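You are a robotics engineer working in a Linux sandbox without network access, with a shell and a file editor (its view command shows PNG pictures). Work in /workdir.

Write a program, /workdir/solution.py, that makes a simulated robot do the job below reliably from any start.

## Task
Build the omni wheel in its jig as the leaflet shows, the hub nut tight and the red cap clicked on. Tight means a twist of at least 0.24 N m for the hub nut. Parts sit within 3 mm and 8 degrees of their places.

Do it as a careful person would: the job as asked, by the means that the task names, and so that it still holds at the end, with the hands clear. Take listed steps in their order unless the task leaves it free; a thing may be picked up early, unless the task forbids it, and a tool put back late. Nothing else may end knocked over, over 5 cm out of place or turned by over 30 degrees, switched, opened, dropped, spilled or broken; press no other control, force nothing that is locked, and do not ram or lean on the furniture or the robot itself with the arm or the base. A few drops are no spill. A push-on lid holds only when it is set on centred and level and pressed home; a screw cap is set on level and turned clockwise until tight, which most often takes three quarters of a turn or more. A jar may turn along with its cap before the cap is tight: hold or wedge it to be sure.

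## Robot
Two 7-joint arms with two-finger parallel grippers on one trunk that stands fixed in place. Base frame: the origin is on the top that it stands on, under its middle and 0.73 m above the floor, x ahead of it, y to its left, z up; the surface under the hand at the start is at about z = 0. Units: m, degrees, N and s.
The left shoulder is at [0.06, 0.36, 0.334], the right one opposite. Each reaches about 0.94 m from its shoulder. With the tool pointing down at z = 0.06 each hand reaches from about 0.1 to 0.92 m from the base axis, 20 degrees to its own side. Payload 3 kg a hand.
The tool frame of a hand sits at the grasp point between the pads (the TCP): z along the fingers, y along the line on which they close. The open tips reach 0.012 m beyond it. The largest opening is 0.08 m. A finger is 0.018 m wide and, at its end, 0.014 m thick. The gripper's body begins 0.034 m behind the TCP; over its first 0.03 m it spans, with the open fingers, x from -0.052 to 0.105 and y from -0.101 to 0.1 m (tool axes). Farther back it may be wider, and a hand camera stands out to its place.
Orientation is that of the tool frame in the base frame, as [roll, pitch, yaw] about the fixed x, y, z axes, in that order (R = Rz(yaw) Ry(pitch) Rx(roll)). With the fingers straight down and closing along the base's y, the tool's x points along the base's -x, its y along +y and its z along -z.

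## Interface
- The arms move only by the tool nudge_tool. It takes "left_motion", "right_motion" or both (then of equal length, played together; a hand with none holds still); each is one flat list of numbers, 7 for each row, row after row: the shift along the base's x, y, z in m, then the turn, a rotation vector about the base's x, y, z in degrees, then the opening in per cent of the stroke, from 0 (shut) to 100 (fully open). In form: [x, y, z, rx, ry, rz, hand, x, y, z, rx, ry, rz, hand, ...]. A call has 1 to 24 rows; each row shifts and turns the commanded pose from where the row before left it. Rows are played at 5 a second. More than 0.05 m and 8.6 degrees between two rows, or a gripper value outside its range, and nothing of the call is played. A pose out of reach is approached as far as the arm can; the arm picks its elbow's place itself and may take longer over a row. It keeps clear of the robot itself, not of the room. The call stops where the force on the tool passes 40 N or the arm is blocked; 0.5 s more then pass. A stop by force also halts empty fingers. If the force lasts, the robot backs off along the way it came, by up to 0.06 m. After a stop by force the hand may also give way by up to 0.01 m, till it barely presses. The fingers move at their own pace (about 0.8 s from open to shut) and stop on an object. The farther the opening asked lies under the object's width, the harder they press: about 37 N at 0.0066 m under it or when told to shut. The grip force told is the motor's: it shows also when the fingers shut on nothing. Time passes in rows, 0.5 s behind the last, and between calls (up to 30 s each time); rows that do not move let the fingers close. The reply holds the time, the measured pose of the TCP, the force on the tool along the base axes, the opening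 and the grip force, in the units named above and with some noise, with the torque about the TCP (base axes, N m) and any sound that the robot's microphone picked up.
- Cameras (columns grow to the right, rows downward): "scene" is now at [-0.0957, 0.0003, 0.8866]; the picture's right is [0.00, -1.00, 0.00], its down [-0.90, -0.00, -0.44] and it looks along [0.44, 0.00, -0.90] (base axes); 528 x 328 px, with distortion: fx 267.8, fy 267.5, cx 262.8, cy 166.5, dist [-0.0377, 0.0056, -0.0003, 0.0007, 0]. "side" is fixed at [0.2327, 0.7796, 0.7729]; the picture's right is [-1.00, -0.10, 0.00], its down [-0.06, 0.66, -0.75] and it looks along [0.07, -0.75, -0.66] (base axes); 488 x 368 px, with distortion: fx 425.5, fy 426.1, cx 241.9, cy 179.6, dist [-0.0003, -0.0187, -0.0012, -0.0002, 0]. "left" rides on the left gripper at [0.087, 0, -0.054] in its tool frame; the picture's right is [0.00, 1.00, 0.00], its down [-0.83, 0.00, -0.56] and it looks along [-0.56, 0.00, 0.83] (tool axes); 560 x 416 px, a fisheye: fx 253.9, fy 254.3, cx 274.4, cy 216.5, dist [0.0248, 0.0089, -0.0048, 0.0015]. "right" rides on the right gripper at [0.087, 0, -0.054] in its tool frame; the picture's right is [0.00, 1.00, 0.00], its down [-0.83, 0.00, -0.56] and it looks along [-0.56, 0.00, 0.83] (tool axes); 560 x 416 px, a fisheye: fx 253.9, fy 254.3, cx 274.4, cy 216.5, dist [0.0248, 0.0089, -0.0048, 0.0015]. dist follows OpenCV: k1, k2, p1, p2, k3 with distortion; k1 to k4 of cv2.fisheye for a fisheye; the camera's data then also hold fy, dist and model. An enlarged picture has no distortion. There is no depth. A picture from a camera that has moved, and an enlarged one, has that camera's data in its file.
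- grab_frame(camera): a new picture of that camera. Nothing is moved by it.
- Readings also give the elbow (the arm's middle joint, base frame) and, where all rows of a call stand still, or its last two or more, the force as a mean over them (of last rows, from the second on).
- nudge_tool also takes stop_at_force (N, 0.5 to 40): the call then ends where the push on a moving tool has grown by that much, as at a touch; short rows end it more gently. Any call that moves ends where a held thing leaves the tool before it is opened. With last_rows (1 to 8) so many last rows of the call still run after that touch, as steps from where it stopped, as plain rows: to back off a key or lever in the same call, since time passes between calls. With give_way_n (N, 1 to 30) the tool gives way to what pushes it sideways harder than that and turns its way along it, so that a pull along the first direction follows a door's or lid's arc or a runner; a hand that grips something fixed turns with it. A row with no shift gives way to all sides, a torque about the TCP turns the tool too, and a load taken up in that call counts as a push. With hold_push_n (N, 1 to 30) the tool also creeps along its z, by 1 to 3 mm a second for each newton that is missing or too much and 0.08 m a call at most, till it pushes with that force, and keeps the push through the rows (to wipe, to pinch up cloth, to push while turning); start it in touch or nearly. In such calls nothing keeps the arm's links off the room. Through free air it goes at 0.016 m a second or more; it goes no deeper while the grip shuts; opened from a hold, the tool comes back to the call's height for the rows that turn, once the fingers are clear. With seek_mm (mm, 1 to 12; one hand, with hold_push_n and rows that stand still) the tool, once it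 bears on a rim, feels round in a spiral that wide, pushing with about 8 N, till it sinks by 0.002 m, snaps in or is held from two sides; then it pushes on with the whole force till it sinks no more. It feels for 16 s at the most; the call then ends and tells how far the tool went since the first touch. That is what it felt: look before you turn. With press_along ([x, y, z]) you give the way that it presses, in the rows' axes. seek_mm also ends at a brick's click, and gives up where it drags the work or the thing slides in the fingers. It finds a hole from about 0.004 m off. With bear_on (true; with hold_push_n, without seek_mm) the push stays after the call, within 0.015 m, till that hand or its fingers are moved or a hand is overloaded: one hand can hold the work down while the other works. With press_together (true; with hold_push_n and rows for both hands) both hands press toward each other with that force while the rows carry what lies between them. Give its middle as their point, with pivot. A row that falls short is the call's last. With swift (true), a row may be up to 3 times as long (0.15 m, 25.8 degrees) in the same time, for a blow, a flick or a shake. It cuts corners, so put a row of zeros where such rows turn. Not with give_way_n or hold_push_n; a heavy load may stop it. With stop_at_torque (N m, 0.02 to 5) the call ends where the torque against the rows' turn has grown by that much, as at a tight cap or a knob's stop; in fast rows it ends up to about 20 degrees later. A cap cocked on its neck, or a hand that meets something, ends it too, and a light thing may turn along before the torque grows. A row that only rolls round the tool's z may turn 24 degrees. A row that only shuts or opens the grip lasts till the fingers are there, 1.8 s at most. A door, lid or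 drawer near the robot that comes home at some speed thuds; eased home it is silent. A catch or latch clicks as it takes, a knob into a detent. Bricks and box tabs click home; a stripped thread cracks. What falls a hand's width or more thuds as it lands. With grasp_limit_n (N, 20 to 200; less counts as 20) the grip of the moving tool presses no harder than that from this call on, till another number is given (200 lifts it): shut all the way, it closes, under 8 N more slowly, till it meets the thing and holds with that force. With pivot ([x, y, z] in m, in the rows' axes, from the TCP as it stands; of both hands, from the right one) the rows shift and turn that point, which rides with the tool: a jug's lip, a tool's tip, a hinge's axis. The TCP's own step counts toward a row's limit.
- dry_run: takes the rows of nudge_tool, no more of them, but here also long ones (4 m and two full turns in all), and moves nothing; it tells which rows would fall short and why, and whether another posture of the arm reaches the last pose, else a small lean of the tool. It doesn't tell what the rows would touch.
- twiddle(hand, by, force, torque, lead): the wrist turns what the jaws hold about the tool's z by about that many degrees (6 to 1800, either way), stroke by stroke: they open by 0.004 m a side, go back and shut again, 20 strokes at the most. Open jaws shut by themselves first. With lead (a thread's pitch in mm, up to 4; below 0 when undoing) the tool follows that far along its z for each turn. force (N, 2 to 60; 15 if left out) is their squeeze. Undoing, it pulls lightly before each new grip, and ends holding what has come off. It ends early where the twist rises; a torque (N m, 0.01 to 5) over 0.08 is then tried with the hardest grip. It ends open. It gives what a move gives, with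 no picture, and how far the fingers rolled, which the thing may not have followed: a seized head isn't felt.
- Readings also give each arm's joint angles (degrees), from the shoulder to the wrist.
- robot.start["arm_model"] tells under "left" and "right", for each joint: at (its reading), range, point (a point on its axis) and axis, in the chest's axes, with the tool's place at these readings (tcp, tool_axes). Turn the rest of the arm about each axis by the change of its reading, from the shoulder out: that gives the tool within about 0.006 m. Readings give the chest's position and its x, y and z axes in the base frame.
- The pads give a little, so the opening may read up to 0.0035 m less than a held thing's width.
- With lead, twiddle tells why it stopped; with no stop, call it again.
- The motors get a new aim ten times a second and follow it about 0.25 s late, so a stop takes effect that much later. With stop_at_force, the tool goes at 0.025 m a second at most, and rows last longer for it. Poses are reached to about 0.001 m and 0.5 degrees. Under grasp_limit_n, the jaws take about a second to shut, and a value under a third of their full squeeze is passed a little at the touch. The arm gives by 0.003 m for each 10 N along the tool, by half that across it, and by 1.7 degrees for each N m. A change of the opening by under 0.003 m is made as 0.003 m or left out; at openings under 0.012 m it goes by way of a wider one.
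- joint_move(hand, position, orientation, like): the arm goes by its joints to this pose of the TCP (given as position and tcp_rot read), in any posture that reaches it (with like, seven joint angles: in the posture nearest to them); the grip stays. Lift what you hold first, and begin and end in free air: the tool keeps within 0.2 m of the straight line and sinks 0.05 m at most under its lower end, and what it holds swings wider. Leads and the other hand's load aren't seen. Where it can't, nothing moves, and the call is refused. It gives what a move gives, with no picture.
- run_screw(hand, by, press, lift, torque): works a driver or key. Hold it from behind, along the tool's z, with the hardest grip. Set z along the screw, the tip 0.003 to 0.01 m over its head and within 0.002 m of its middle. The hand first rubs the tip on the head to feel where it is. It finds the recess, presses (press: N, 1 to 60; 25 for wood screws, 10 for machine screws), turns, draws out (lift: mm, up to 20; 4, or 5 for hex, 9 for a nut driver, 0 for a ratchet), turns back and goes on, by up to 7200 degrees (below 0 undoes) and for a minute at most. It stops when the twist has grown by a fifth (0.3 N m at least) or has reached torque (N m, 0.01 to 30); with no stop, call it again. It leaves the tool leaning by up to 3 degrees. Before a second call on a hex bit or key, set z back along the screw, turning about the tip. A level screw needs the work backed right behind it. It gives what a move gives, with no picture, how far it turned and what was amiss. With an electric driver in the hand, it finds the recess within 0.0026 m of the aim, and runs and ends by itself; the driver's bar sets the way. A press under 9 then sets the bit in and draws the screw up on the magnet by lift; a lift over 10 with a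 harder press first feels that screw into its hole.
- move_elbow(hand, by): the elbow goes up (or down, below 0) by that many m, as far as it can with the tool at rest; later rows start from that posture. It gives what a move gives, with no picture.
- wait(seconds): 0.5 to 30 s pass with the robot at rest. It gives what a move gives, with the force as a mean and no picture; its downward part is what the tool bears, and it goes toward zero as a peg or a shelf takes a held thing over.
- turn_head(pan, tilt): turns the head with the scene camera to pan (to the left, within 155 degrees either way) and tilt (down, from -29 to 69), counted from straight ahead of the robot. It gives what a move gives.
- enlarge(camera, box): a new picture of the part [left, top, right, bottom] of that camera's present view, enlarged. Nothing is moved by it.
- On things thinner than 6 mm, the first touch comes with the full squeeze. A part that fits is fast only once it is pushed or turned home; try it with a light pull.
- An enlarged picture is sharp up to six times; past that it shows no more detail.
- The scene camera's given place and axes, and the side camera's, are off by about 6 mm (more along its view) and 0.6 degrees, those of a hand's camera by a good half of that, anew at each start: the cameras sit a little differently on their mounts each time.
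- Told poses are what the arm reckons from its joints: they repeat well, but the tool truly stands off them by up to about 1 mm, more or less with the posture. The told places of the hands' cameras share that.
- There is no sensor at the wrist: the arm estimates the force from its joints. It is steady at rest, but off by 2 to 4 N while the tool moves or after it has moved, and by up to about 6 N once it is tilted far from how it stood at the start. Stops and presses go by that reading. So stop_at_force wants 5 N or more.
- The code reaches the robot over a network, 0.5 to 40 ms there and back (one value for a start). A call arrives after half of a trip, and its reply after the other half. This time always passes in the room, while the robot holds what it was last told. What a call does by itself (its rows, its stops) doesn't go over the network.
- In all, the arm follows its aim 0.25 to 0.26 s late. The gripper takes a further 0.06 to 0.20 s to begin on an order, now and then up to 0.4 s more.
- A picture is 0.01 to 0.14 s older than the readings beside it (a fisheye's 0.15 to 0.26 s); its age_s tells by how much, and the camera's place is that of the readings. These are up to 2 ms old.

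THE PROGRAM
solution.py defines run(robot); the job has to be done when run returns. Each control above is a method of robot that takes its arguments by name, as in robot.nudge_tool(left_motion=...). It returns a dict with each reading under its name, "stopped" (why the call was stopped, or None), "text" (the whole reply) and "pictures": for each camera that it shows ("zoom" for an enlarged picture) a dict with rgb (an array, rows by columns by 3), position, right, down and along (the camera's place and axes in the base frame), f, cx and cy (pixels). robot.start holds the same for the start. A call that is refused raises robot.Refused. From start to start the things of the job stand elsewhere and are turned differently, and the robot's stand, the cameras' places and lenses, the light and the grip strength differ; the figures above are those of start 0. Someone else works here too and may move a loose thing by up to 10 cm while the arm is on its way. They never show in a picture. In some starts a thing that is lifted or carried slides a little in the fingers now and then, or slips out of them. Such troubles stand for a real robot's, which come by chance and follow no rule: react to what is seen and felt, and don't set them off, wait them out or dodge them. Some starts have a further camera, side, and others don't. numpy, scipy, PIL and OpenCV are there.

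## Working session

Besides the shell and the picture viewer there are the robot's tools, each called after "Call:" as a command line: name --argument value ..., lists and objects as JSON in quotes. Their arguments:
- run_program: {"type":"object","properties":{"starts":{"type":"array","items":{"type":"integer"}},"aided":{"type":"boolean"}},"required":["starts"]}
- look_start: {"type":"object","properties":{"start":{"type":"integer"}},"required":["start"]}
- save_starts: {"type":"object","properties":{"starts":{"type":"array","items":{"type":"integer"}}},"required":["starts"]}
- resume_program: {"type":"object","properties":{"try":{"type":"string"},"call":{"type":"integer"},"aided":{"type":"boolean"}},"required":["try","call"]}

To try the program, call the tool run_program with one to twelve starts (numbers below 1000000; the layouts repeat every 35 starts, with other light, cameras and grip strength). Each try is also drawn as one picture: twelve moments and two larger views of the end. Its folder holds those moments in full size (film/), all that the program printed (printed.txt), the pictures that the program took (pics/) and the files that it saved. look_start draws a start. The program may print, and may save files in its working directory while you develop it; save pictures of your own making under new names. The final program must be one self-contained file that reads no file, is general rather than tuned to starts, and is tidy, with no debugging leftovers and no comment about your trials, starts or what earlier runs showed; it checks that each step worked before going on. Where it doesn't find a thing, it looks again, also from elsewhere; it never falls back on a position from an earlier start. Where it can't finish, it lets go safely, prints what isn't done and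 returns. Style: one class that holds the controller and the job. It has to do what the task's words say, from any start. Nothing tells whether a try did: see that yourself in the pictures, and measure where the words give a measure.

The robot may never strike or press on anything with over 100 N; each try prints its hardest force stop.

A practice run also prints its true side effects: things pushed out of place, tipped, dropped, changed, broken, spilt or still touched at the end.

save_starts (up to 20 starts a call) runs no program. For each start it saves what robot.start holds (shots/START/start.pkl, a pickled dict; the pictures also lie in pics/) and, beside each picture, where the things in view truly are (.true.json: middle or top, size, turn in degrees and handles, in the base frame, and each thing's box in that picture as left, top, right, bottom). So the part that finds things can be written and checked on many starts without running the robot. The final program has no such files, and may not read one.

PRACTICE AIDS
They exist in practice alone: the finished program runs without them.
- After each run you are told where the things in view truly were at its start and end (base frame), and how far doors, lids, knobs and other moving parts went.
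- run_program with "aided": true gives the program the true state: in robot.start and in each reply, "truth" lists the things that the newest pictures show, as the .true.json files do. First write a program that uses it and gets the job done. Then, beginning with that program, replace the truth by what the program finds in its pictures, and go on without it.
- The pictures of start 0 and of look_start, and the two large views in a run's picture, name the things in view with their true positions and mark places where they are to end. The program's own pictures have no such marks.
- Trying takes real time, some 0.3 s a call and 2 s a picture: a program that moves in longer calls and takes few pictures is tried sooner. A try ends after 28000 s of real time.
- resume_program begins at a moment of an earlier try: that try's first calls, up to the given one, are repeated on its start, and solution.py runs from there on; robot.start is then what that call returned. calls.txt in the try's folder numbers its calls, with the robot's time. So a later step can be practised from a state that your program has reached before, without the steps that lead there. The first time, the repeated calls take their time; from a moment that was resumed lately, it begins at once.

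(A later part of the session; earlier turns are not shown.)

View /workdir/tmp/m0.png

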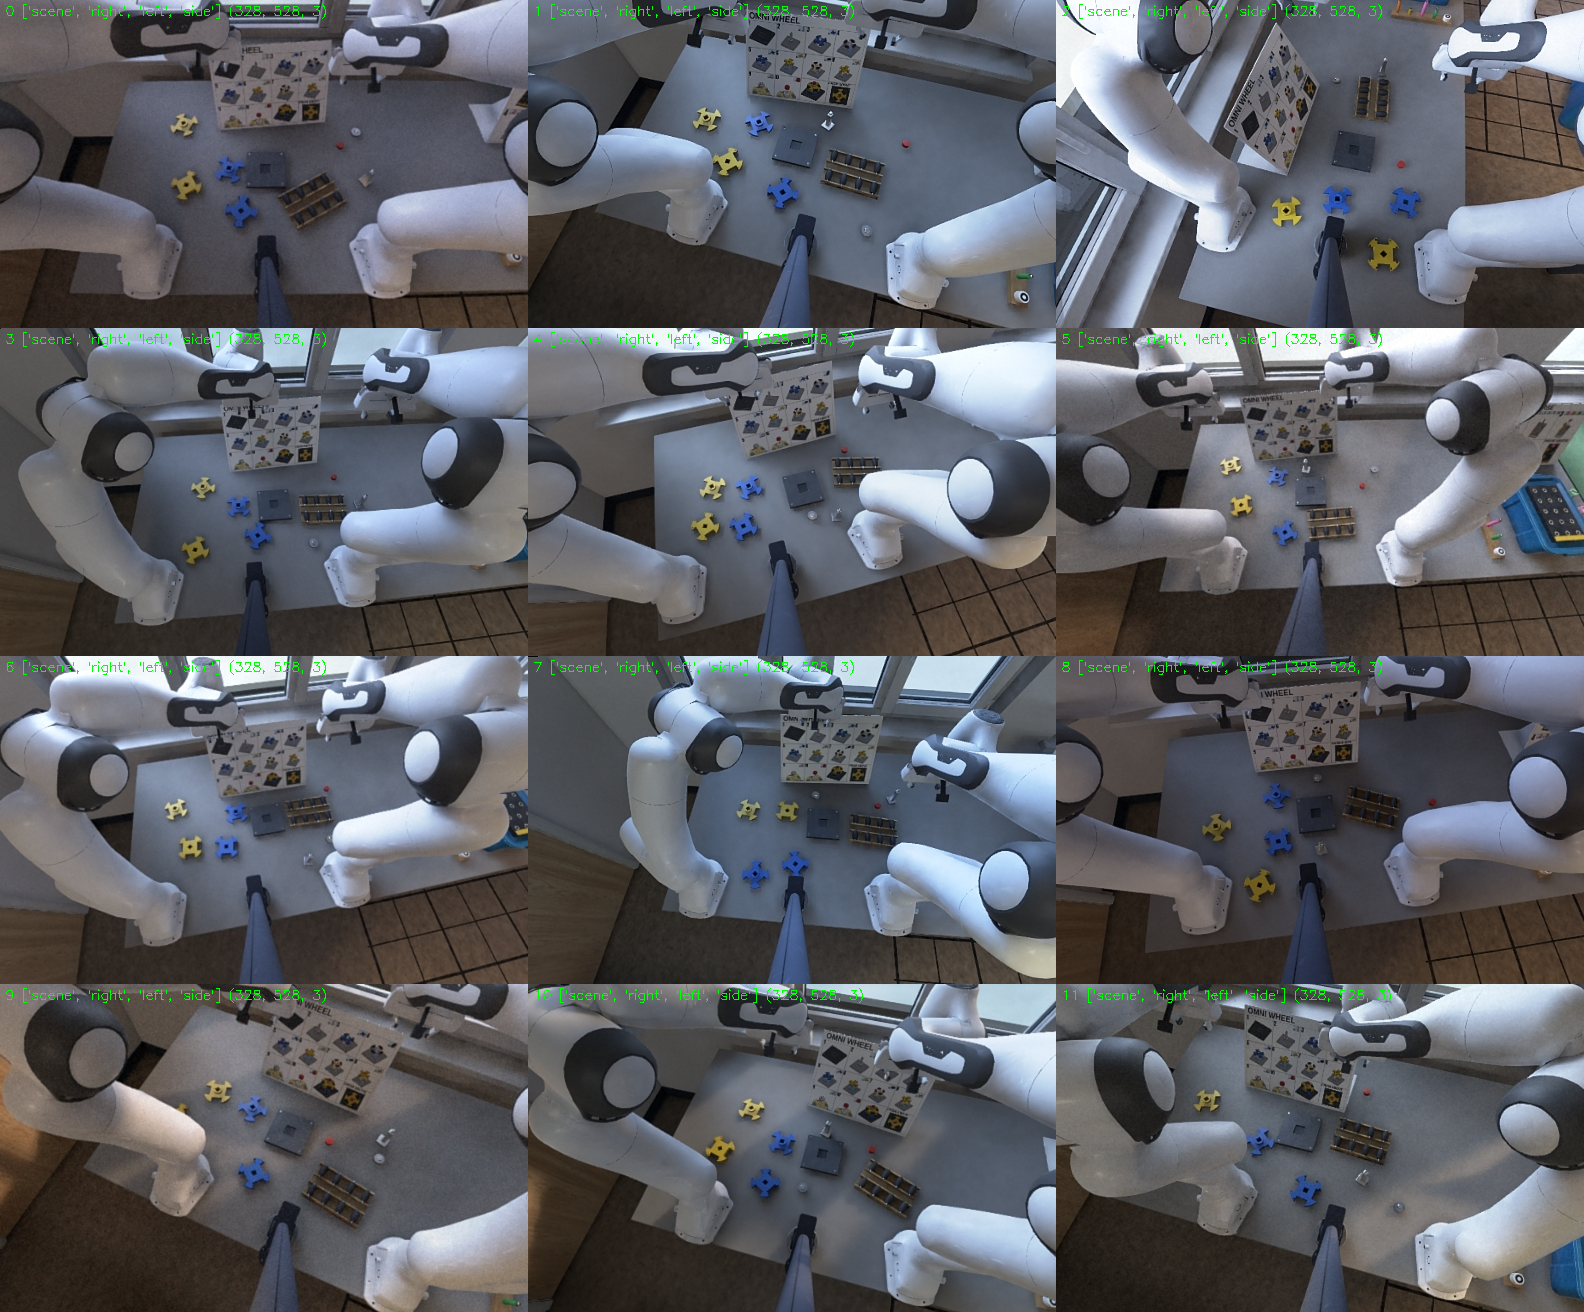

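View /workdir/tmp/m1.png

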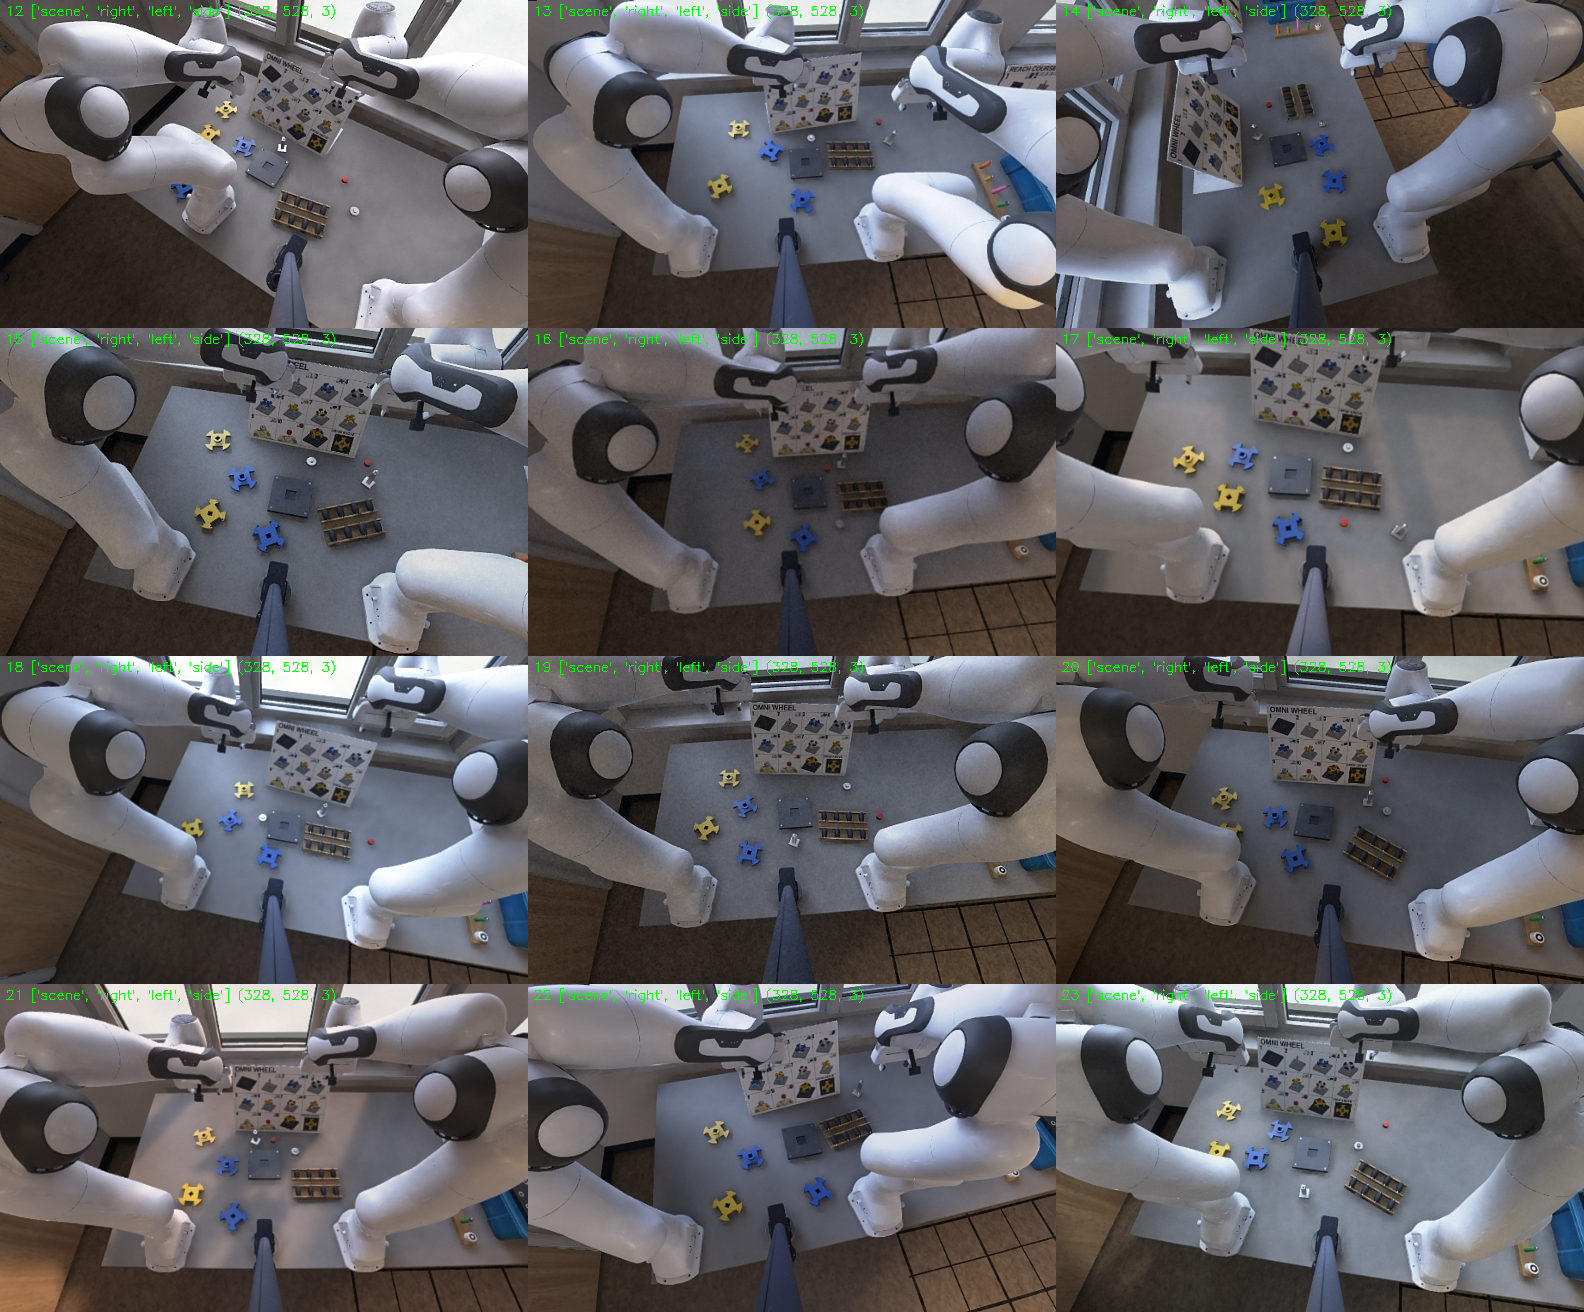

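View /workdir/tmp/m2.png

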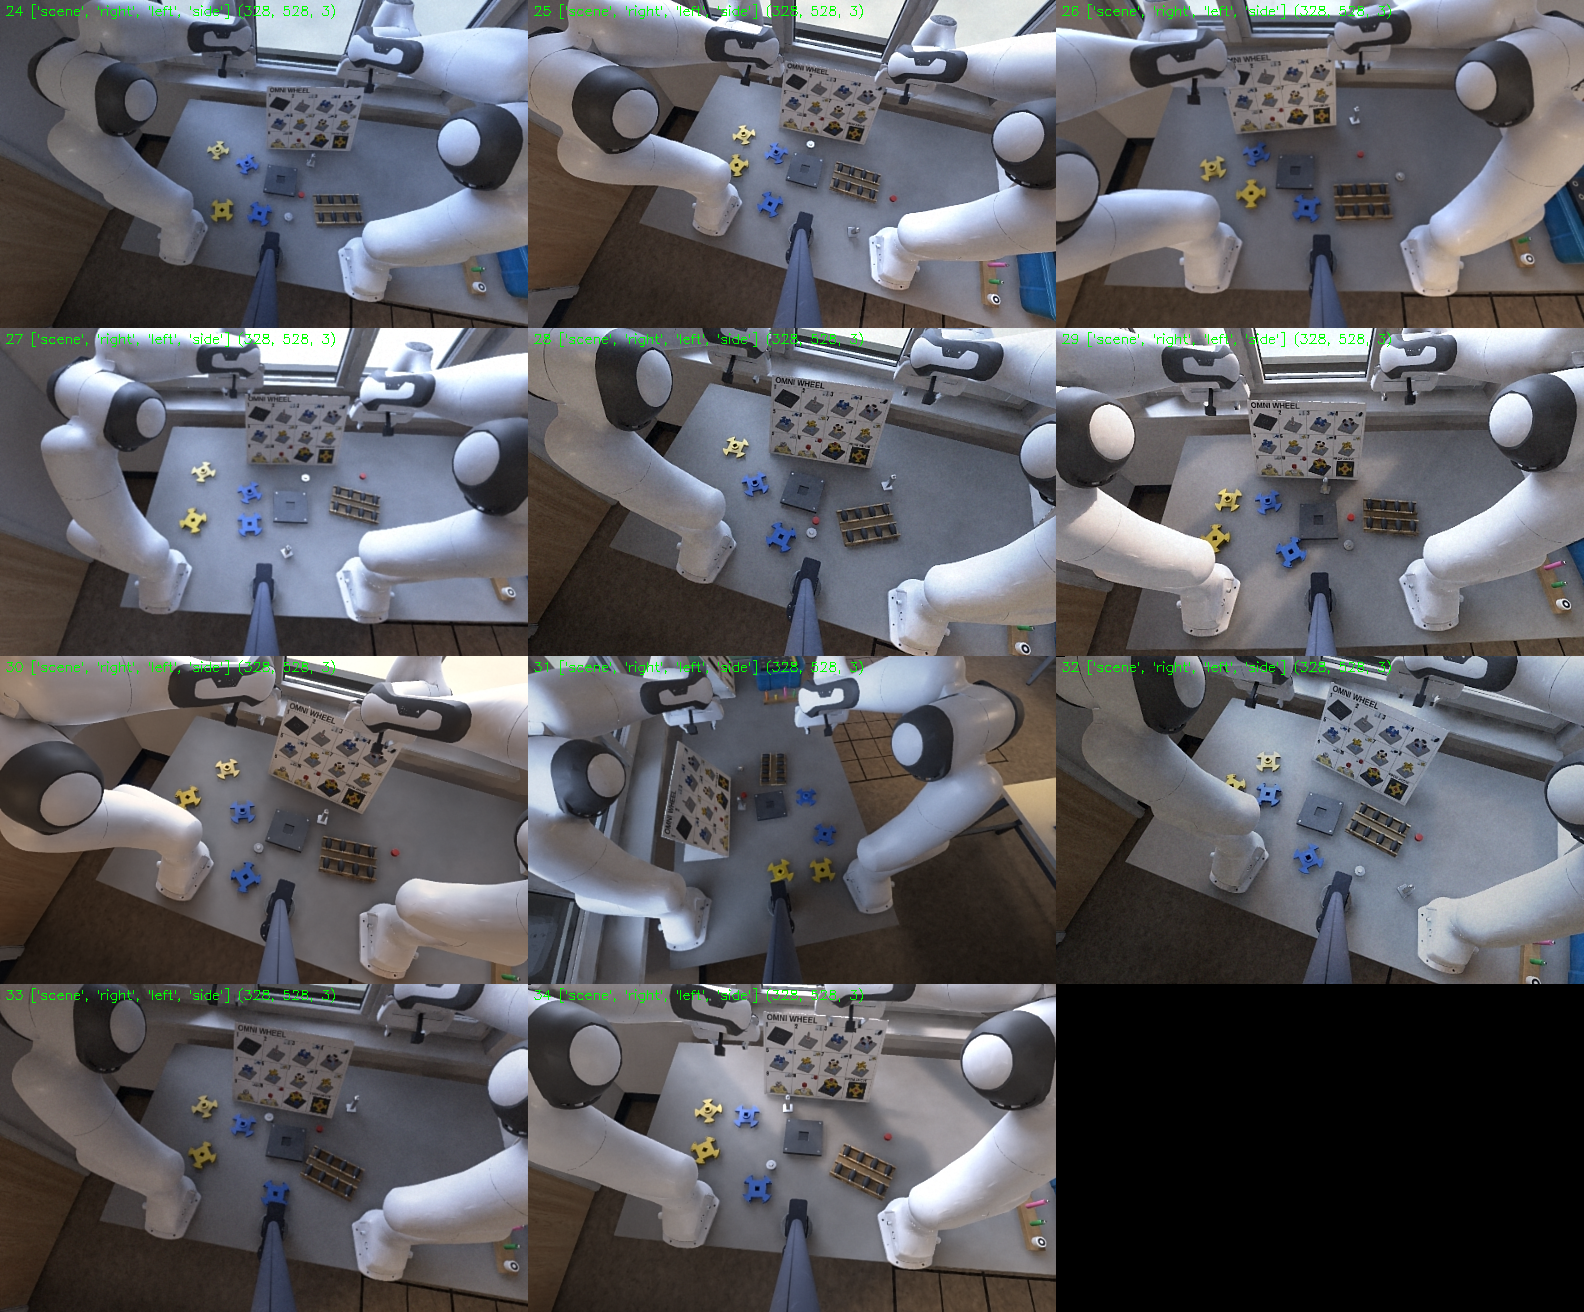

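```bash
cd /workdir; cat > tmp/tr.py <<'E'
import json,glob,pickle,numpy as np
def truth(s):
    T={}
    for f in glob.glob(f'shots/{s}/pics/*.true.json'):
        for t in json.load(open(f))['things']:
            T[(t['name'],tuple(t['centre']))]=t
    return list(T.values())
if __name__=='__main__':
  for s in range(35):
    T=truth(s); d=pickle.load(open(f'shots/{s}/start.pkl','rb'))
    o=f'{s:2d} '
    for n in ['wheel hub','roller carrier','carrier cover','hub nut','hub cap','wheel leaflet']:
        for t in T:
            if t['name']==n: o+=f"{n.split()[1][:4]}({t['centre'][0]:.2f},{t['centre'][1]:.2f},{t['yaw']:.0f}) "
    R=[t for t in T if t['name']=='wheel roller']
    c=np.mean([t['centre'] for t in R],0)
    o+=f"R{len(R)}({c[0]:.2f},{c[1]:.2f},{R[0]['yaw']:.0f})"
    oth=set(t['name'] for t in T)-{'wheel hub','roller carrier','carrier cover','hub nut','hub cap','wheel leaflet','wheel roller'}
    print(o,oth or '')
    #print('    ',d['left_position'],d['right_position'],d['chest position'],d['head pan, tilt'], d['left_tcp_rot'], d['right_tcp_rot'])
E
python3 tmp/tr.py; python3 -c "
import pickle
for s in range(0,35,3):
    d=pickle.load(open(f'shots/{s}/start.pkl','rb'))
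    print(s,d['left_position'],d['right_position'],d['chest position'],d['head pan, tilt'], d['left_tcp_rot'], d['right_tcp_rot'], d['pictures']['scene']['position'], d['pictures']['scene']['f'], d['pictures']['left']['f'], d['arm_model']['left']['point'][0])
"
cat > solution.py <<'E'
import numpy as np, pickle
def run(robot):
    print([a for a in dir(robot) if not a.startswith('_')])
    print(robot.start.keys())
    r=robot.nudge_tool(left_motion=[0,0.05,0,0,0,0,100]*4)
    print(r['text']); print(r.keys(), r['pictures'].keys())
    for box in ([205,35,335,135],[210,40,270,90],[270,40,330,90],[210,85,270,135],[270,85,330,135],[240,145,295,195],[165,165,210,205],[165,105,205,145],[210,150,250,190],[220,192,262,232],[275,168,350,230],[350,163,385,193],[330,120,368,155]):
        r=robot.enlarge(camera='scene',box=box)
        z=r['pictures']['zoom']
        print(box,{k:(v if k!='rgb' else v.shape) for k,v in z.items()}, r['time'])
E
```

```text
 0 hub(0.28,-0.35,-147) carr(0.17,0.08,-142) carr(0.27,0.28,-58) cove(0.33,0.13,-104) cove(0.53,0.32,-109) nut(0.49,-0.35,-76) cap(0.43,-0.28,52) leaf(0.62,-0.02,-85) R8(0.22,-0.16,-61) 
 1 hub(0.45,0.01,-115) carr(0.15,0.10,-43) carr(0.21,0.32,136) cove(0.39,0.26,-55) cove(0.35,0.46,1) nut(0.09,-0.20,-52) cap(0.45,-0.29,114) leaf(0.62,0.15,-84) R8(0.28,-0.12,-93) 
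 2 hub(0.74,-0.07,-75) carr(0.19,-0.22,-7) carr(0.01,-0.17,8) cove(0.15,0.01,-173) cove(0.08,0.16,18) nut(0.66,0.10,17) cap(0.33,-0.20,176) leaf(0.42,0.28,-4) R8(0.60,-0.06,4) 
 3 hub(0.30,-0.47,101) carr(0.20,-0.02,-151) carr(0.16,0.23,-154) cove(0.34,0.05,-1) cove(0.44,0.21,127) nut(0.15,-0.24,6) cap(0.45,-0.39,-10) leaf(0.63,-0.12,-87) R8(0.29,-0.31,-93) 
 4 hub(0.13,-0.24,166) carr(0.18,0.11,-166) carr(0.22,0.25,24) cove(0.34,0.06,-168) cove(0.38,0.21,152) nut(0.16,-0.15,-156) cap(0.41,-0.38,-91) R8(0.30,-0.39,-103) {'roller holder'}
 5 hub(0.45,0.02,-12) carr(0.14,0.11,28) carr(0.27,0.31,12) cove(0.42,0.16,166) cove(0.48,0.39,108) nut(0.44,-0.32,115) cap(0.35,-0.24,115) leaf(0.62,0.07,-85) R8(0.17,-0.09,-87) 
 6 hub(0.11,-0.23,-14) carr(0.23,0.09,83) carr(0.26,0.24,87) cove(0.39,0.03,-89) cove(0.46,0.30,12) nut(0.19,-0.35,-88) cap(0.44,-0.41,-4) leaf(0.58,-0.11,-90) R8(0.33,-0.29,-91) 
 7 hub(0.48,-0.41,-72) carr(0.14,0.01,54) carr(0.38,0.06,176) cove(0.09,0.16,50) cove(0.37,0.24,169) nut(0.47,-0.06,-44) cap(0.44,-0.35,120) leaf(0.65,-0.10,-87) R8(0.31,-0.32,-95) 
 8 hub(0.14,-0.05,13) carr(0.19,0.10,-174) carr(0.04,0.17,24) cove(0.37,0.09,140) cove(0.27,0.32,-128) nut(0.43,-0.07,-150) cap(0.27,-0.50,-43) leaf(0.59,-0.04,-90) R8(0.28,-0.26,-113) 
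 9 hub(0.43,-0.22,-108) carr(0.14,0.15,139) carr(0.22,0.50,135) cove(0.36,0.26,146) cove(0.38,0.41,-162) nut(0.36,-0.22,29) cap(0.35,-0.04,-112) leaf(0.61,0.09,-93) R8(0.18,-0.13,-100) 
10 hub(0.43,0.00,73) carr(0.17,0.18,60) carr(0.26,0.39,76) cove(0.34,0.16,-1) cove(0.46,0.33,-95) nut(0.18,0.04,175) cap(0.40,-0.18,33) leaf(0.61,-0.11,-97) R8(0.26,-0.25,-111) 
11 hub(0.21,-0.06,-22) carr(0.12,0.11,-99) carr(0.13,0.48,94) cove(0.25,0.33,-40) cove(0.37,0.59,104) nut(0.14,-0.20,7) cap(0.57,-0.01,76) leaf(0.56,0.26,-93) R8(0.35,-0.03,-94) 
12 hub(0.40,0.24,-155) carr(0.02,0.50,66) carr(0.28,0.57,87) cove(0.31,0.40,-169) cove(0.44,0.59,-14) nut(0.29,-0.14,43) cap(0.40,-0.06,21) leaf(0.56,0.27,-93) R8(0.17,0.04,-79) 
13 hub(0.41,-0.50,-132) carr(0.40,0.05,57) carr(0.24,0.27,26) cove(0.16,-0.07,169) cove(0.53,0.20,88) nut(0.45,-0.14,-171) cap(0.52,-0.48,175) leaf(0.62,-0.15,-83) R8(0.35,-0.30,-94) 
14 hub(0.55,0.10,-133) carr(0.26,-0.17,164) carr(0.07,-0.12,173) cove(0.44,-0.16,109) cove(0.26,0.08,93) nut(0.55,-0.19,172) cap(0.71,0.02,177) leaf(0.54,0.27,-3) R8(0.70,-0.11,0) 
15 hub(0.44,-0.27,-124) carr(0.17,0.05,121) carr(0.21,0.26,137) cove(0.37,0.18,113) cove(0.52,0.31,102) nut(0.49,-0.05,-115) cap(0.52,-0.26,32) leaf(0.64,-0.01,-93) R8(0.28,-0.21,-67) 
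16 hub(0.46,-0.26,80) carr(0.14,-0.06,33) carr(0.21,0.12,-129) cove(0.41,0.10,28) cove(0.61,0.16,-130) nut(0.18,-0.21,-44) cap(0.44,-0.20,96) leaf(0.62,-0.17,-91) R8(0.30,-0.33,-90) 
17 hub(0.15,-0.26,-34) carr(0.14,0.09,16) carr(0.24,0.29,-3) cove(0.40,0.27,169) cove(0.37,0.46,-28) nut(0.45,-0.09,105) cap(0.17,-0.08,73) leaf(0.62,0.04,-98) R8(0.30,-0.10,-95) 
18 hub(0.43,-0.16,-55) carr(0.18,0.04,-100) carr(0.24,0.40,-152) cove(0.32,0.25,-42) cove(0.49,0.22,12) nut(0.35,0.10,-177) cap(0.33,-0.39,26) leaf(0.61,-0.10,-97) R8(0.30,-0.19,-92) 
19 hub(0.20,-0.04,-26) carr(0.17,0.14,-104) carr(0.29,0.32,-57) cove(0.38,0.16,116) cove(0.53,0.24,-93) nut(0.44,-0.30,149) cap(0.28,-0.41,-173) leaf(0.62,-0.10,-96) R8(0.25,-0.25,-97) 
20 hub(0.45,-0.10,93) carr(0.17,0.14,-61) carr(0.22,0.41,2) cove(0.33,0.26,14) cove(0.38,0.48,-22) nut(0.42,-0.18,-87) cap(0.57,-0.17,-145) leaf(0.61,0.11,-86) R8(0.23,-0.14,-114) 
21 hub(0.45,0.04,-118) carr(0.10,0.12,43) carr(0.19,0.30,-94) cove(0.33,0.16,89) cove(0.48,0.28,21) nut(0.40,-0.14,75) cap(0.46,-0.04,117) leaf(0.60,-0.07,-93) R8(0.24,-0.22,-90) 
22 hub(0.52,-0.46,128) carr(0.11,-0.16,-73) carr(0.13,0.17,114) cove(0.30,0.06,-86) cove(0.44,0.19,-67) cap(0.23,-0.41,-141) leaf(0.61,-0.16,-85) R8(0.35,-0.35,-80) {'roller holder'}
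23 hub(0.17,0.10,94) carr(0.28,0.32,5) carr(0.28,0.48,84) cove(0.42,0.25,-95) cove(0.49,0.51,-16) nut(0.39,-0.08,89) cap(0.51,-0.19,106) leaf(0.61,0.15,-91) R8(0.23,-0.16,-114) 
24 hub(0.44,-0.13,-2) carr(0.16,0.07,83) carr(0.15,0.23,-166) cove(0.39,0.17,128) cove(0.44,0.33,138) nut(0.17,-0.05,133) cap(0.27,-0.10,-129) leaf(0.61,-0.10,-82) R8(0.23,-0.26,-80) 
25 hub(0.07,-0.20,-78) carr(0.09,0.15,-10) carr(0.22,0.35,-18) cove(0.33,0.20,76) cove(0.38,0.38,-105) nut(0.41,0.06,107) cap(0.25,-0.34,-31) leaf(0.57,0.02,-88) R8(0.28,-0.17,-93) 
26 hub(0.57,-0.14,-163) carr(0.19,0.05,83) carr(0.24,0.26,142) cove(0.41,0.26,-152) cove(0.34,0.42,-161) nut(0.31,-0.30,92) cap(0.41,-0.15,-106) leaf(0.62,0.16,-83) R8(0.22,-0.15,-87) 
27 hub(0.14,-0.08,-153) carr(0.24,0.06,7) carr(0.25,0.29,-25) cove(0.39,0.07,-66) cove(0.49,0.29,129) nut(0.47,-0.17,-91) cap(0.50,-0.43,-86) leaf(0.65,-0.11,-89) R8(0.35,-0.37,-104) 
28 hub(0.45,-0.20,25) carr(0.14,0.12,-99) carr(0.20,0.44,87) cove(0.31,0.28,-55) cove(0.45,0.42,2) nut(0.18,0.03,-89) cap(0.23,0.02,-93) leaf(0.58,0.09,-83) R8(0.27,-0.16,-63) 
29 hub(0.41,-0.03,168) carr(0.17,0.10,-61) carr(0.22,0.37,51) cove(0.36,0.19,-75) cove(0.38,0.35,175) nut(0.18,-0.10,19) cap(0.29,-0.12,149) R8(0.29,-0.27,-96) {'second right window handle'}
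30 hub(0.36,-0.06,94) carr(0.06,0.14,143) carr(0.28,0.47,130) cove(0.30,0.24,115) cove(0.47,0.38,123) nut(0.17,0.13,96) cap(0.32,-0.35,-117) leaf(0.57,-0.01,-98) R8(0.24,-0.19,-83) 
31 hub(0.47,0.11,-100) carr(0.26,-0.24,68) carr(0.10,-0.19,90) cove(0.47,-0.20,-12) cove(0.13,-0.02,10) nut(0.70,0.10,74) cap(0.53,0.10,-68) leaf(0.45,0.27,-4) R8(0.67,-0.06,-9) 
32 hub(0.10,-0.21,-134) carr(0.29,0.37,14) carr(0.27,0.52,168) cove(0.10,0.13,-45) cove(0.43,0.43,-70) nut(0.12,-0.05,170) cap(0.31,-0.22,-77) leaf(0.55,0.04,-101) R8(0.29,-0.07,-100) 
33 hub(0.53,-0.24,95) carr(0.12,0.01,-180) carr(0.22,0.30,38) cove(0.38,0.18,-90) cove(0.43,0.35,72) nut(0.43,0.08,-177) cap(0.41,-0.12,16) R8(0.24,-0.18,-109) {'second left window handle'}
34 hub(0.45,0.07,96) carr(0.12,0.14,94) carr(0.24,0.35,124) cove(0.40,0.23,-88) cove(0.41,0.38,-28) nut(0.21,0.11,8) cap(0.36,-0.32,83) leaf(0.61,-0.04,-91) R8(0.22,-0.22,-113) 
0 [0.4893, 0.165, 0.3371] [0.4865, -0.2778, 0.2885] [0.0002, 0.0001, 0.3341] [0.3, 64.1] [-180.0, 0.0, -180.0] [180.0, 0.1, -180.0] [-9.570e-02  3.000e-04  8.866e-01] 267.8 253.9 [0.06, 0.36, 0.0]
3 [0.5877, -0.026, 0.2968] [0.4979, -0.4697, 0.3357] [-0.0001, 0.0, 0.3338] [-4.7, 62.1] [179.9, 0.0, 179.9] [-180.0, 0.1, 180.0] [-0.0933 -0.0054  0.8889] 227.4 253.9 [0.06, 0.36, 0.0]
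6 [0.5908, 0.0342, 0.2589] [0.4925, -0.4136, 0.2812] [0.0, 0.0, 0.3339] [-10.8, 64.0] [-180.0, 0.0, 180.0] [-179.9, 0.0, -179.9] [-0.0967 -0.012   0.8868] 221.4 253.9 [0.06, 0.36, 0.0]
9 [0.4778, 0.285, 0.3233] [0.6378, -0.1272, 0.3016] [0.0001, 0.0, 0.3339] [23.3, 67.4] [-180.0, 0.0, -180.0] [180.0, -0.1, 180.0] [-0.105   0.0237  0.883 ] 275.5 253.9 [0.06, 0.36, 0.0]
12 [0.355, 0.496, 0.2584] [0.5499, 0.1039, 0.2969] [0.0001, -0.0001, 0.3341] [31.8, 63.6] [-180.0, 0.0, 180.0] [-180.0, 0.0, -180.0] [-0.1048  0.0344  0.8872] 232.0 253.9 [0.06, 0.36, 0.0]
15 [0.5399, 0.1538, 0.2629] [0.4681, -0.2513, 0.33] [0.0, -0.0, 0.334] [11.3, 64.1] [180.0, 0.0, -180.0] [-180.0, -0.1, 180.0] [-0.0968  0.0126  0.8867] 278.3 253.9 [0.06, 0.36, 0.0]
18 [0.5304, 0.2661, 0.2557] [0.6338, -0.2734, 0.3281] [0.0001, -0.0, 0.3341] [10.9, 63.4] [-180.0, 0.0, -180.0] [-179.9, 0.1, 180.0] [-0.0959  0.0123  0.8874] 214.4 253.9 [0.06, 0.36, 0.0]
21 [0.5153, 0.219, 0.2638] [0.5824, -0.236, 0.2732] [-0.0, 0.0, 0.3341] [0.2, 60.9] [-180.0, 0.0, -180.0] [180.0, -0.1, -179.9] [-9.160e-02  3.000e-04  8.905e-01] 217.7 253.9 [0.06, 0.36, 0.0]
24 [0.6078, 0.2555, 0.3391] [0.6054, -0.2419, 0.3453] [0.0, 0.0, 0.3339] [9.7, 61.0] [180.0, 0.0, -180.0] [-180.0, 0.0, 180.0] [-0.0926  0.0116  0.8903] 214.1 253.9 [0.06, 0.36, 0.0]
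27 [0.6765, 0.1265, 0.2885] [0.5331, -0.374, 0.2797] [0.0001, 0.0002, 0.3342] [2.5, 62.2] [-180.0, 0.0, -180.0] [-180.0, 0.0, 180.0] [-0.0931  0.0029  0.8889] 233.4 253.9 [0.06, 0.36, 0.0]
30 [0.4423, 0.2622, 0.3468] [0.5245, -0.1177, 0.2973] [-0.0, 0.0, 0.3342] [18.5, 66.1] [-180.0, 0.0, -180.0] [-180.0, 0.0, 180.0] [-0.1014  0.0196  0.8845] 249.3 253.9 [0.06, 0.36, 0.0]
33 [0.6364, 0.2748, 0.3453] [0.6229, -0.3093, 0.3149] [-0.0001, -0.0001, 0.334] [10.0, 66.1] [180.0, 0.0, 180.0] [-180.0, 0.0, 179.9] [-0.0992  0.0107  0.8845] 250.0 253.9 [0.06, 0.36, 0.0]
```

Call:
run_program --starts '[0]' --aided true

```text
start 0: the program crashed; ended at 2 s after 2 calls; force stops 0; side effects: none; picture: runs/003_start0/film.png
truly, at the start (base frame, m): wheel hub middle [0.284, -0.353, 0.046], turned -147.0 degrees; roller carrier middle [0.174, 0.083, 0.008], turned -142.0 degrees; wheel roller middle [0.145, -0.107, 0.02], turned -61.0 degrees; wheel roller middle [0.17, -0.153, 0.02], turned -61.0 degrees; wheel roller middle [0.195, -0.199, 0.02], turned -61.0 degrees; wheel roller middle [0.22, -0.244, 0.02], turned -61.0 degrees; carrier cover middle [0.331, 0.131, 0.01], turned -104.0 degrees; roller carrier middle [0.269, 0.277, 0.008], turned -58.0 degrees; wheel roller middle [0.212, -0.071, 0.02], turned -61.0 degrees; wheel roller middle [0.237, -0.117, 0.02], turned -61.0 degrees; wheel roller middle [0.262, -0.162, 0.02], turned -61.0 degrees; wheel roller middle [0.287, -0.208, 0.02], turned -61.0 degrees; carrier cover middle [0.529, 0.32, 0.01], turned -109.0 degrees; hub nut middle [0.489, -0.351, 0.011], turned -76.0 degrees; hub cap middle [0.43, -0.284, 0.007], turned 52.0 degrees; wheel leaflet middle [0.618, -0.02, 0.133],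 turned -85.0 degrees
truly, at the end (base frame, m): wheel hub middle [0.284, -0.353, 0.046], turned -147.0 degrees; roller carrier middle [0.174, 0.083, 0.008], turned -142.0 degrees; wheel roller middle [0.145, -0.107, 0.02], turned -61.0 degrees; wheel roller middle [0.17, -0.153, 0.02], turned -61.0 degrees; wheel roller middle [0.195, -0.199, 0.02], turned -61.0 degrees; wheel roller middle [0.22, -0.244, 0.02], turned -61.0 degrees; carrier cover middle [0.331, 0.131, 0.01], turned -104.0 degrees; roller carrier middle [0.269, 0.277, 0.008], turned -58.0 degrees; wheel roller middle [0.212, -0.071, 0.02], turned -61.0 degrees; wheel roller middle [0.237, -0.117, 0.02], turned -61.0 degrees; wheel roller middle [0.262, -0.162, 0.02], turned -61.0 degrees; wheel roller middle [0.287, -0.208, 0.02], turned -61.0 degrees; carrier cover middle [0.529, 0.32, 0.01], turned -109.0 degrees; hub nut middle [0.489, -0.351, 0.011], turned -76.0 degrees; hub cap middle [0.43, -0.284, 0.007], turned 52.0 degrees; wheel leaflet middle [0.618, -0.02, 0.133], turned -85.0 degrees
['Refused', 'start']
dict_keys(['stopped', 'text', 'time', 'left_position', 'left_tcp_rot', 'left_force', 'left_ft_torque', 'left_finger_gap', 'left_gripper_force', 'left_joint angles', 'left_elbow', 'right_position', 'right_tcp_rot', 'right_force', 'right_ft_torque', 'right_finger_gap', 'right_gripper_force', 'right_joint angles', 'right_elbow', 'chest position', 'chest axes', 'head pan, tilt', 'truth', 'pictures', 'arm_model'])
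time: 2.1
left_position: [0.4895, 0.3643, 0.3368]
left_tcp_rot: [-180.0, 0.0, 179.9]
left_force: [-0.8, -0.4, -0.4]
left_ft_torque: [0.06, 0.1, -0.09]
left_finger_gap: 0.08
left_gripper_force: 0.1
left_joint angles: [7.5, -20.8, -7.6, 139.7, -3.1, 61.0, 1.8]
left_elbow: [0.0262, 0.375, 0.6578]
right_position: [0.4864, -0.2779, 0.2884]
right_tcp_rot: [180.0, 0.1, -180.0]
right_force: [1.9, -0.4, -0.9]
right_ft_torque: [0.05, 0.14, 0.02]
right_finger_gap: 0.08
right_gripper_force: 0.1
right_joint angles: [6.3, -16.5, 4.6, 143.4, 1.6, 53.0, 9.7]
right_elbow: [0.048, -0.355, 0.6601]
left joints allow a turn about the tool's z of: [250.0, -120.0]
chest position: [0.0002, 0.0001, 0.3341]
chest axes: [[1.0, 0.0, 0.0], [0.0, 1.0, 0.0], [0.0, 0.0, 1.0]]
head pan, tilt: [0.3, 64.1]
dict_keys(['stopped', 'text', 'time', 'left_position', 'left_tcp_rot', 'left_force', 'left_ft_torque', 'left_finger_gap', 'left_gripper_force', 'left_joint angles', 'left_elbow', 'right_position', 'right_tcp_rot', 'right_force', 'right_ft_torque', 'right_finger_gap', 'right_gripper_force', 'right_joint angles', 'right_elbow', "left joints allow a turn about the tool's z of", 'chest position', 'chest axes', 'head pan, tilt', 'truth', 'pictures']) dict_keys([])
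Traceback (most recent call last):
  File "solution.py", line 10, in run
    print(box,{k:(v if k!='rgb' else v.shape) for k,v in z.items()}, r['time'])
                                                                     ~^^^^^^^^
KeyError: 'time'
```

```bash
cd /workdir; cat > solution.py <<'E'
import numpy as np, pickle
def run(robot):
    r=robot.nudge_tool(left_motion=[0,0.05,0,0,0,0,100]*4)
    for box in ([205,35,335,135],[210,40,270,90],[270,40,330,90],[210,85,270,135],[270,85,330,135],[240,145,295,195],[165,165,210,205],[165,105,205,145],[210,150,250,190],[220,192,262,232],[275,168,350,230],[350,163,385,193],[330,120,368,155]):
        r=robot.enlarge(camera='scene',box=box)
        z=r['pictures']['zoom']
        print(box,{k:(v if k!='rgb' else v.shape) for k,v in z.items()})
    print(r.keys(), r['text'])
    r=robot.grab_frame(camera='left')
    print(r.keys(), r['text'])
E
```

```text
(no output)
```

Call:
run_program --starts '[0]'

```text
start 0: the program ran to its end; ended at 2 s after 15 calls; force stops 0; side effects: none; picture: runs/004_start0/film.png
truly, at the start (base frame, m): wheel hub middle [0.284, -0.353, 0.046], turned -147.0 degrees; roller carrier middle [0.174, 0.083, 0.008], turned -142.0 degrees; wheel roller middle [0.145, -0.107, 0.02], turned -61.0 degrees; wheel roller middle [0.17, -0.153, 0.02], turned -61.0 degrees; wheel roller middle [0.195, -0.199, 0.02], turned -61.0 degrees; wheel roller middle [0.22, -0.244, 0.02], turned -61.0 degrees; carrier cover middle [0.331, 0.131, 0.01], turned -104.0 degrees; roller carrier middle [0.269, 0.277, 0.008], turned -58.0 degrees; wheel roller middle [0.212, -0.071, 0.02], turned -61.0 degrees; wheel roller middle [0.237, -0.117, 0.02], turned -61.0 degrees; wheel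 roller middle [0.262, -0.162, 0.02], turned -61.0 degrees; wheel roller middle [0.287, -0.208, 0.02], turned -61.0 degrees; carrier cover middle [0.529, 0.32, 0.01], turned -109.0 degrees; hub nut middle [0.489, -0.351, 0.011], turned -76.0 degrees; hub cap middle [0.43, -0.284, 0.007], turned 52.0 degrees; wheel leaflet middle [0.618, -0.02, 0.133], turned -85.0 degrees
truly, at the end (base frame, m): wheel hub middle [0.284, -0.353, 0.046], turned -147.0 degrees; roller carrier middle [0.174, 0.083, 0.008], turned -142.0 degrees; wheel roller middle [0.145, -0.107, 0.02], turned -61.0 degrees; wheel roller middle [0.17, -0.153, 0.02], turned -61.0 degrees; wheel roller middle [0.195, -0.199, 0.02], turned -61.0 degrees; wheel roller middle [0.22, -0.244, 0.02], turned -61.0 degrees; carrier cover middle [0.331, 0.131, 0.01], turned -104.0 degrees; roller carrier middle [0.269, 0.277, 0.008], turned -58.0 degrees; wheel roller middle [0.212, -0.071, 0.02], turned -61.0 degrees; wheel roller middle [0.237, -0.117, 0.02], turned -61.0 degrees; wheel roller middle [0.262, -0.162, 0.02], turned -61.0 degrees; wheel roller middle [0.287, -0.208, 0.02], turned -61.0 degrees; carrier cover middle [0.529, 0.32, 0.01], turned -109.0 degrees; hub nut middle [0.489, -0.351, 0.011], turned -76.0 degrees; hub cap middle [0.43, -0.284, 0.007], turned 52.0 degrees; wheel leaflet middle [0.618, -0.02, 0.133], turned -85.0 degrees
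, 195] {'position': array([-9.570e-02,  3.000e-04,  8.866e-01]), 'right': array([ 0.0045, -1.    ,  0.    ]), 'down': array([-0.8996, -0.004 , -0.4367]), 'along': array([ 0.4367,  0.0019, -0.8996]), 'f': 1753.6, 'cx': 233.4, 'cy': 141.2, 'age_s': 0.103, 'rgb': (328, 528, 3)}
[165, 165, 210, 205] {'position': array([-9.570e-02,  3.000e-04,  8.866e-01]), 'right': array([ 0.0045, -1.    ,  0.    ]), 'down': array([-0.8996, -0.004 , -0.4367]), 'along': array([ 0.4367,  0.0019, -0.8996]), 'f': 2181.8, 'cx': 880.3, 'cy': 12.5, 'age_s': 0.099, 'rgb': (328, 528, 3)}
[165, 105, 205, 145] {'position': array([-9.570e-02,  3.000e-04,  8.866e-01]), 'right': array([ 0.0045, -1.    ,  0.    ]), 'down': array([-0.8996, -0.004 , -0.4367]), 'along': array([ 0.4367,  0.0019, -0.8996]), 'f': 2177.1, 'cx': 900.2, 'cy': 503.6, 'age_s': 0.119, 'rgb': (328, 528, 3)}
[210, 150, 250, 190] {'position': array([-9.570e-02,  3.000e-04,  8.866e-01]), 'right': array([ 0.0045, -1.    ,  0.    ]), 'down': array([-0.8996, -0.004 , -0.4367]), 'along': array([ 0.4367,  0.0019, -0.8996]), 'f': 2191.0, 'cx': 532.8, 'cy': 135.0, 'age_s': 0.116, 'rgb': (328, 528, 3)}
[220, 192, 262, 232] {'position': array([-9.570e-02,  3.000e-04,  8.866e-01]), 'right': array([ 0.0044, -1.    ,  0.    ]), 'down': array([-0.8996, -0.004 , -0.4367]), 'along': array([ 0.4367,  0.0019, -0.8996]), 'f': 2181.8, 'cx': 442.0, 'cy': -207.8, 'age_s': 0.103, 'rgb': (328, 528, 3)}
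[275, 168, 350, 230] {'position': array([-9.570e-02,  3.000e-04,  8.866e-01]), 'right': array([ 0.0044, -1.    ,  0.    ]), 'down': array([-0.8996, -0.004 , -0.4367]), 'along': array([ 0.4367,  0.0019, -0.8996]), 'f': 1409.6, 'cx': 1.0, 'cy': -8.2, 'age_s': 0.099, 'rgb': (328, 528, 3)}
[350, 163, 385, 193] {'position': array([-9.570e-02,  3.000e-04,  8.866e-01]), 'right': array([ 0.0044, -1.    ,  0.    ]), 'down': array([-0.8996, -0.004 , -0.4367]), 'along': array([ 0.4367,  0.0019, -0.8996]), 'f': 2902.9, 'cx': -877.1, 'cy': 38.0, 'age_s': 0.096, 'rgb': (328, 528, 3)}
[330, 120, 368, 155] {'position': array([-9.570e-02,  3.000e-04,  8.866e-01]), 'right': array([ 0.0044, -1.    ,  0.    ]), 'down': array([-0.8996, -0.004 , -0.4367]), 'along': array([ 0.4367,  0.0019, -0.8996]), 'f': 2494.2, 'cx': -542.3, 'cy': 435.9, 'age_s': 0.106, 'rgb': (328, 528, 3)}
dict_keys(['stopped', 'text', '9.31 times; it has an f, cx and cy of its own', 'pictures']) 9.31 times; it has an f, cx and cy of its own
dict_keys(['stopped', 'text', 'taken', 'pictures']) taken
```

```bash
cd /workdir; ls -R runs/004_start0; cat runs/004_start0/calls.txt | head; cat > tmp/mm.py <<'E'
import sys,cv2,numpy as np
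# usage: mm.py out ncols scale files...
out=sys.argv[1]; nc=int(sys.argv[2]); sc=float(sys.argv[3]); fs=sys.argv[4:]
ims=[cv2.imread(f) for f in fs]
h=max(i.shape[0] for i in ims); w=max(i.shape[1] for i in ims)
o=[]
for f,i in zip(fs,ims):
    c=np.zeros((h,w,3),np.uint8); c[:i.shape[0],:i.shape[1]]=i
    c=cv2.resize(c,None,fx=sc,fy=sc,interpolation=cv2.INTER_AREA if sc<1 else cv2.INTER_CUBIC)
    cv2.putText(c,f.split('/')[-1][:-4],(3,12),0,0.4,(0,255,0),1); o.append(c)
while len(o)%nc: o.append(o[0]*0)
cv2.imwrite(out,np.vstack([np.hstack(o[i:i+nc]) for i in range(0,len(o),nc)]))
E
Z=(runs/004_start0/pics/*zoom*.png); python3 tmp/mm.py tmp/a.png 2 1.4 ${Z[@]:1:4};  python3 tmp/mm.py tmp/b.png 3 1 ${Z[@]:5:8}
```

```text
runs/004_start0:
calls.txt
film
film.png
pics
printed.txt
solution.py

runs/004_start0/film:
00_0s.png
01_0s.png
02_0s.png
03_0s.png
04_0s.png
05_0s.png
06_2s.png
07_2s.png
08_2s.png
09_2s.png
10_2s.png
11_2s.png

runs/004_start0/pics:
000_left.json
000_left.png
000_right.json
000_right.png
000_scene.json
000_scene.png
000_side.json
000_side.png
002_zoom.json
002_zoom.png
003_zoom.json
003_zoom.png
004_zoom.json
004_zoom.png
005_zoom.json
005_zoom.png
006_zoom.json
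006_zoom.png
007_zoom.json
007_zoom.png
008_zoom.json
008_zoom.png
009_zoom.json
009_zoom.png
010_zoom.json
010_zoom.png
011_zoom.json
011_zoom.png
012_zoom.json
012_zoom.png
013_zoom.json
013_zoom.png
014_zoom.json
014_zoom.png
015_left.json
015_left.png
1 2.1 s nudge_tool
2 2.1 s enlarge
3 2.1 s enlarge
4 2.2 s enlarge
5 2.2 s enlarge
6 2.2 s enlarge
7 2.2 s enlarge
8 2.3 s enlarge
9 2.3 s enlarge
10 2.3 s enlarge
```

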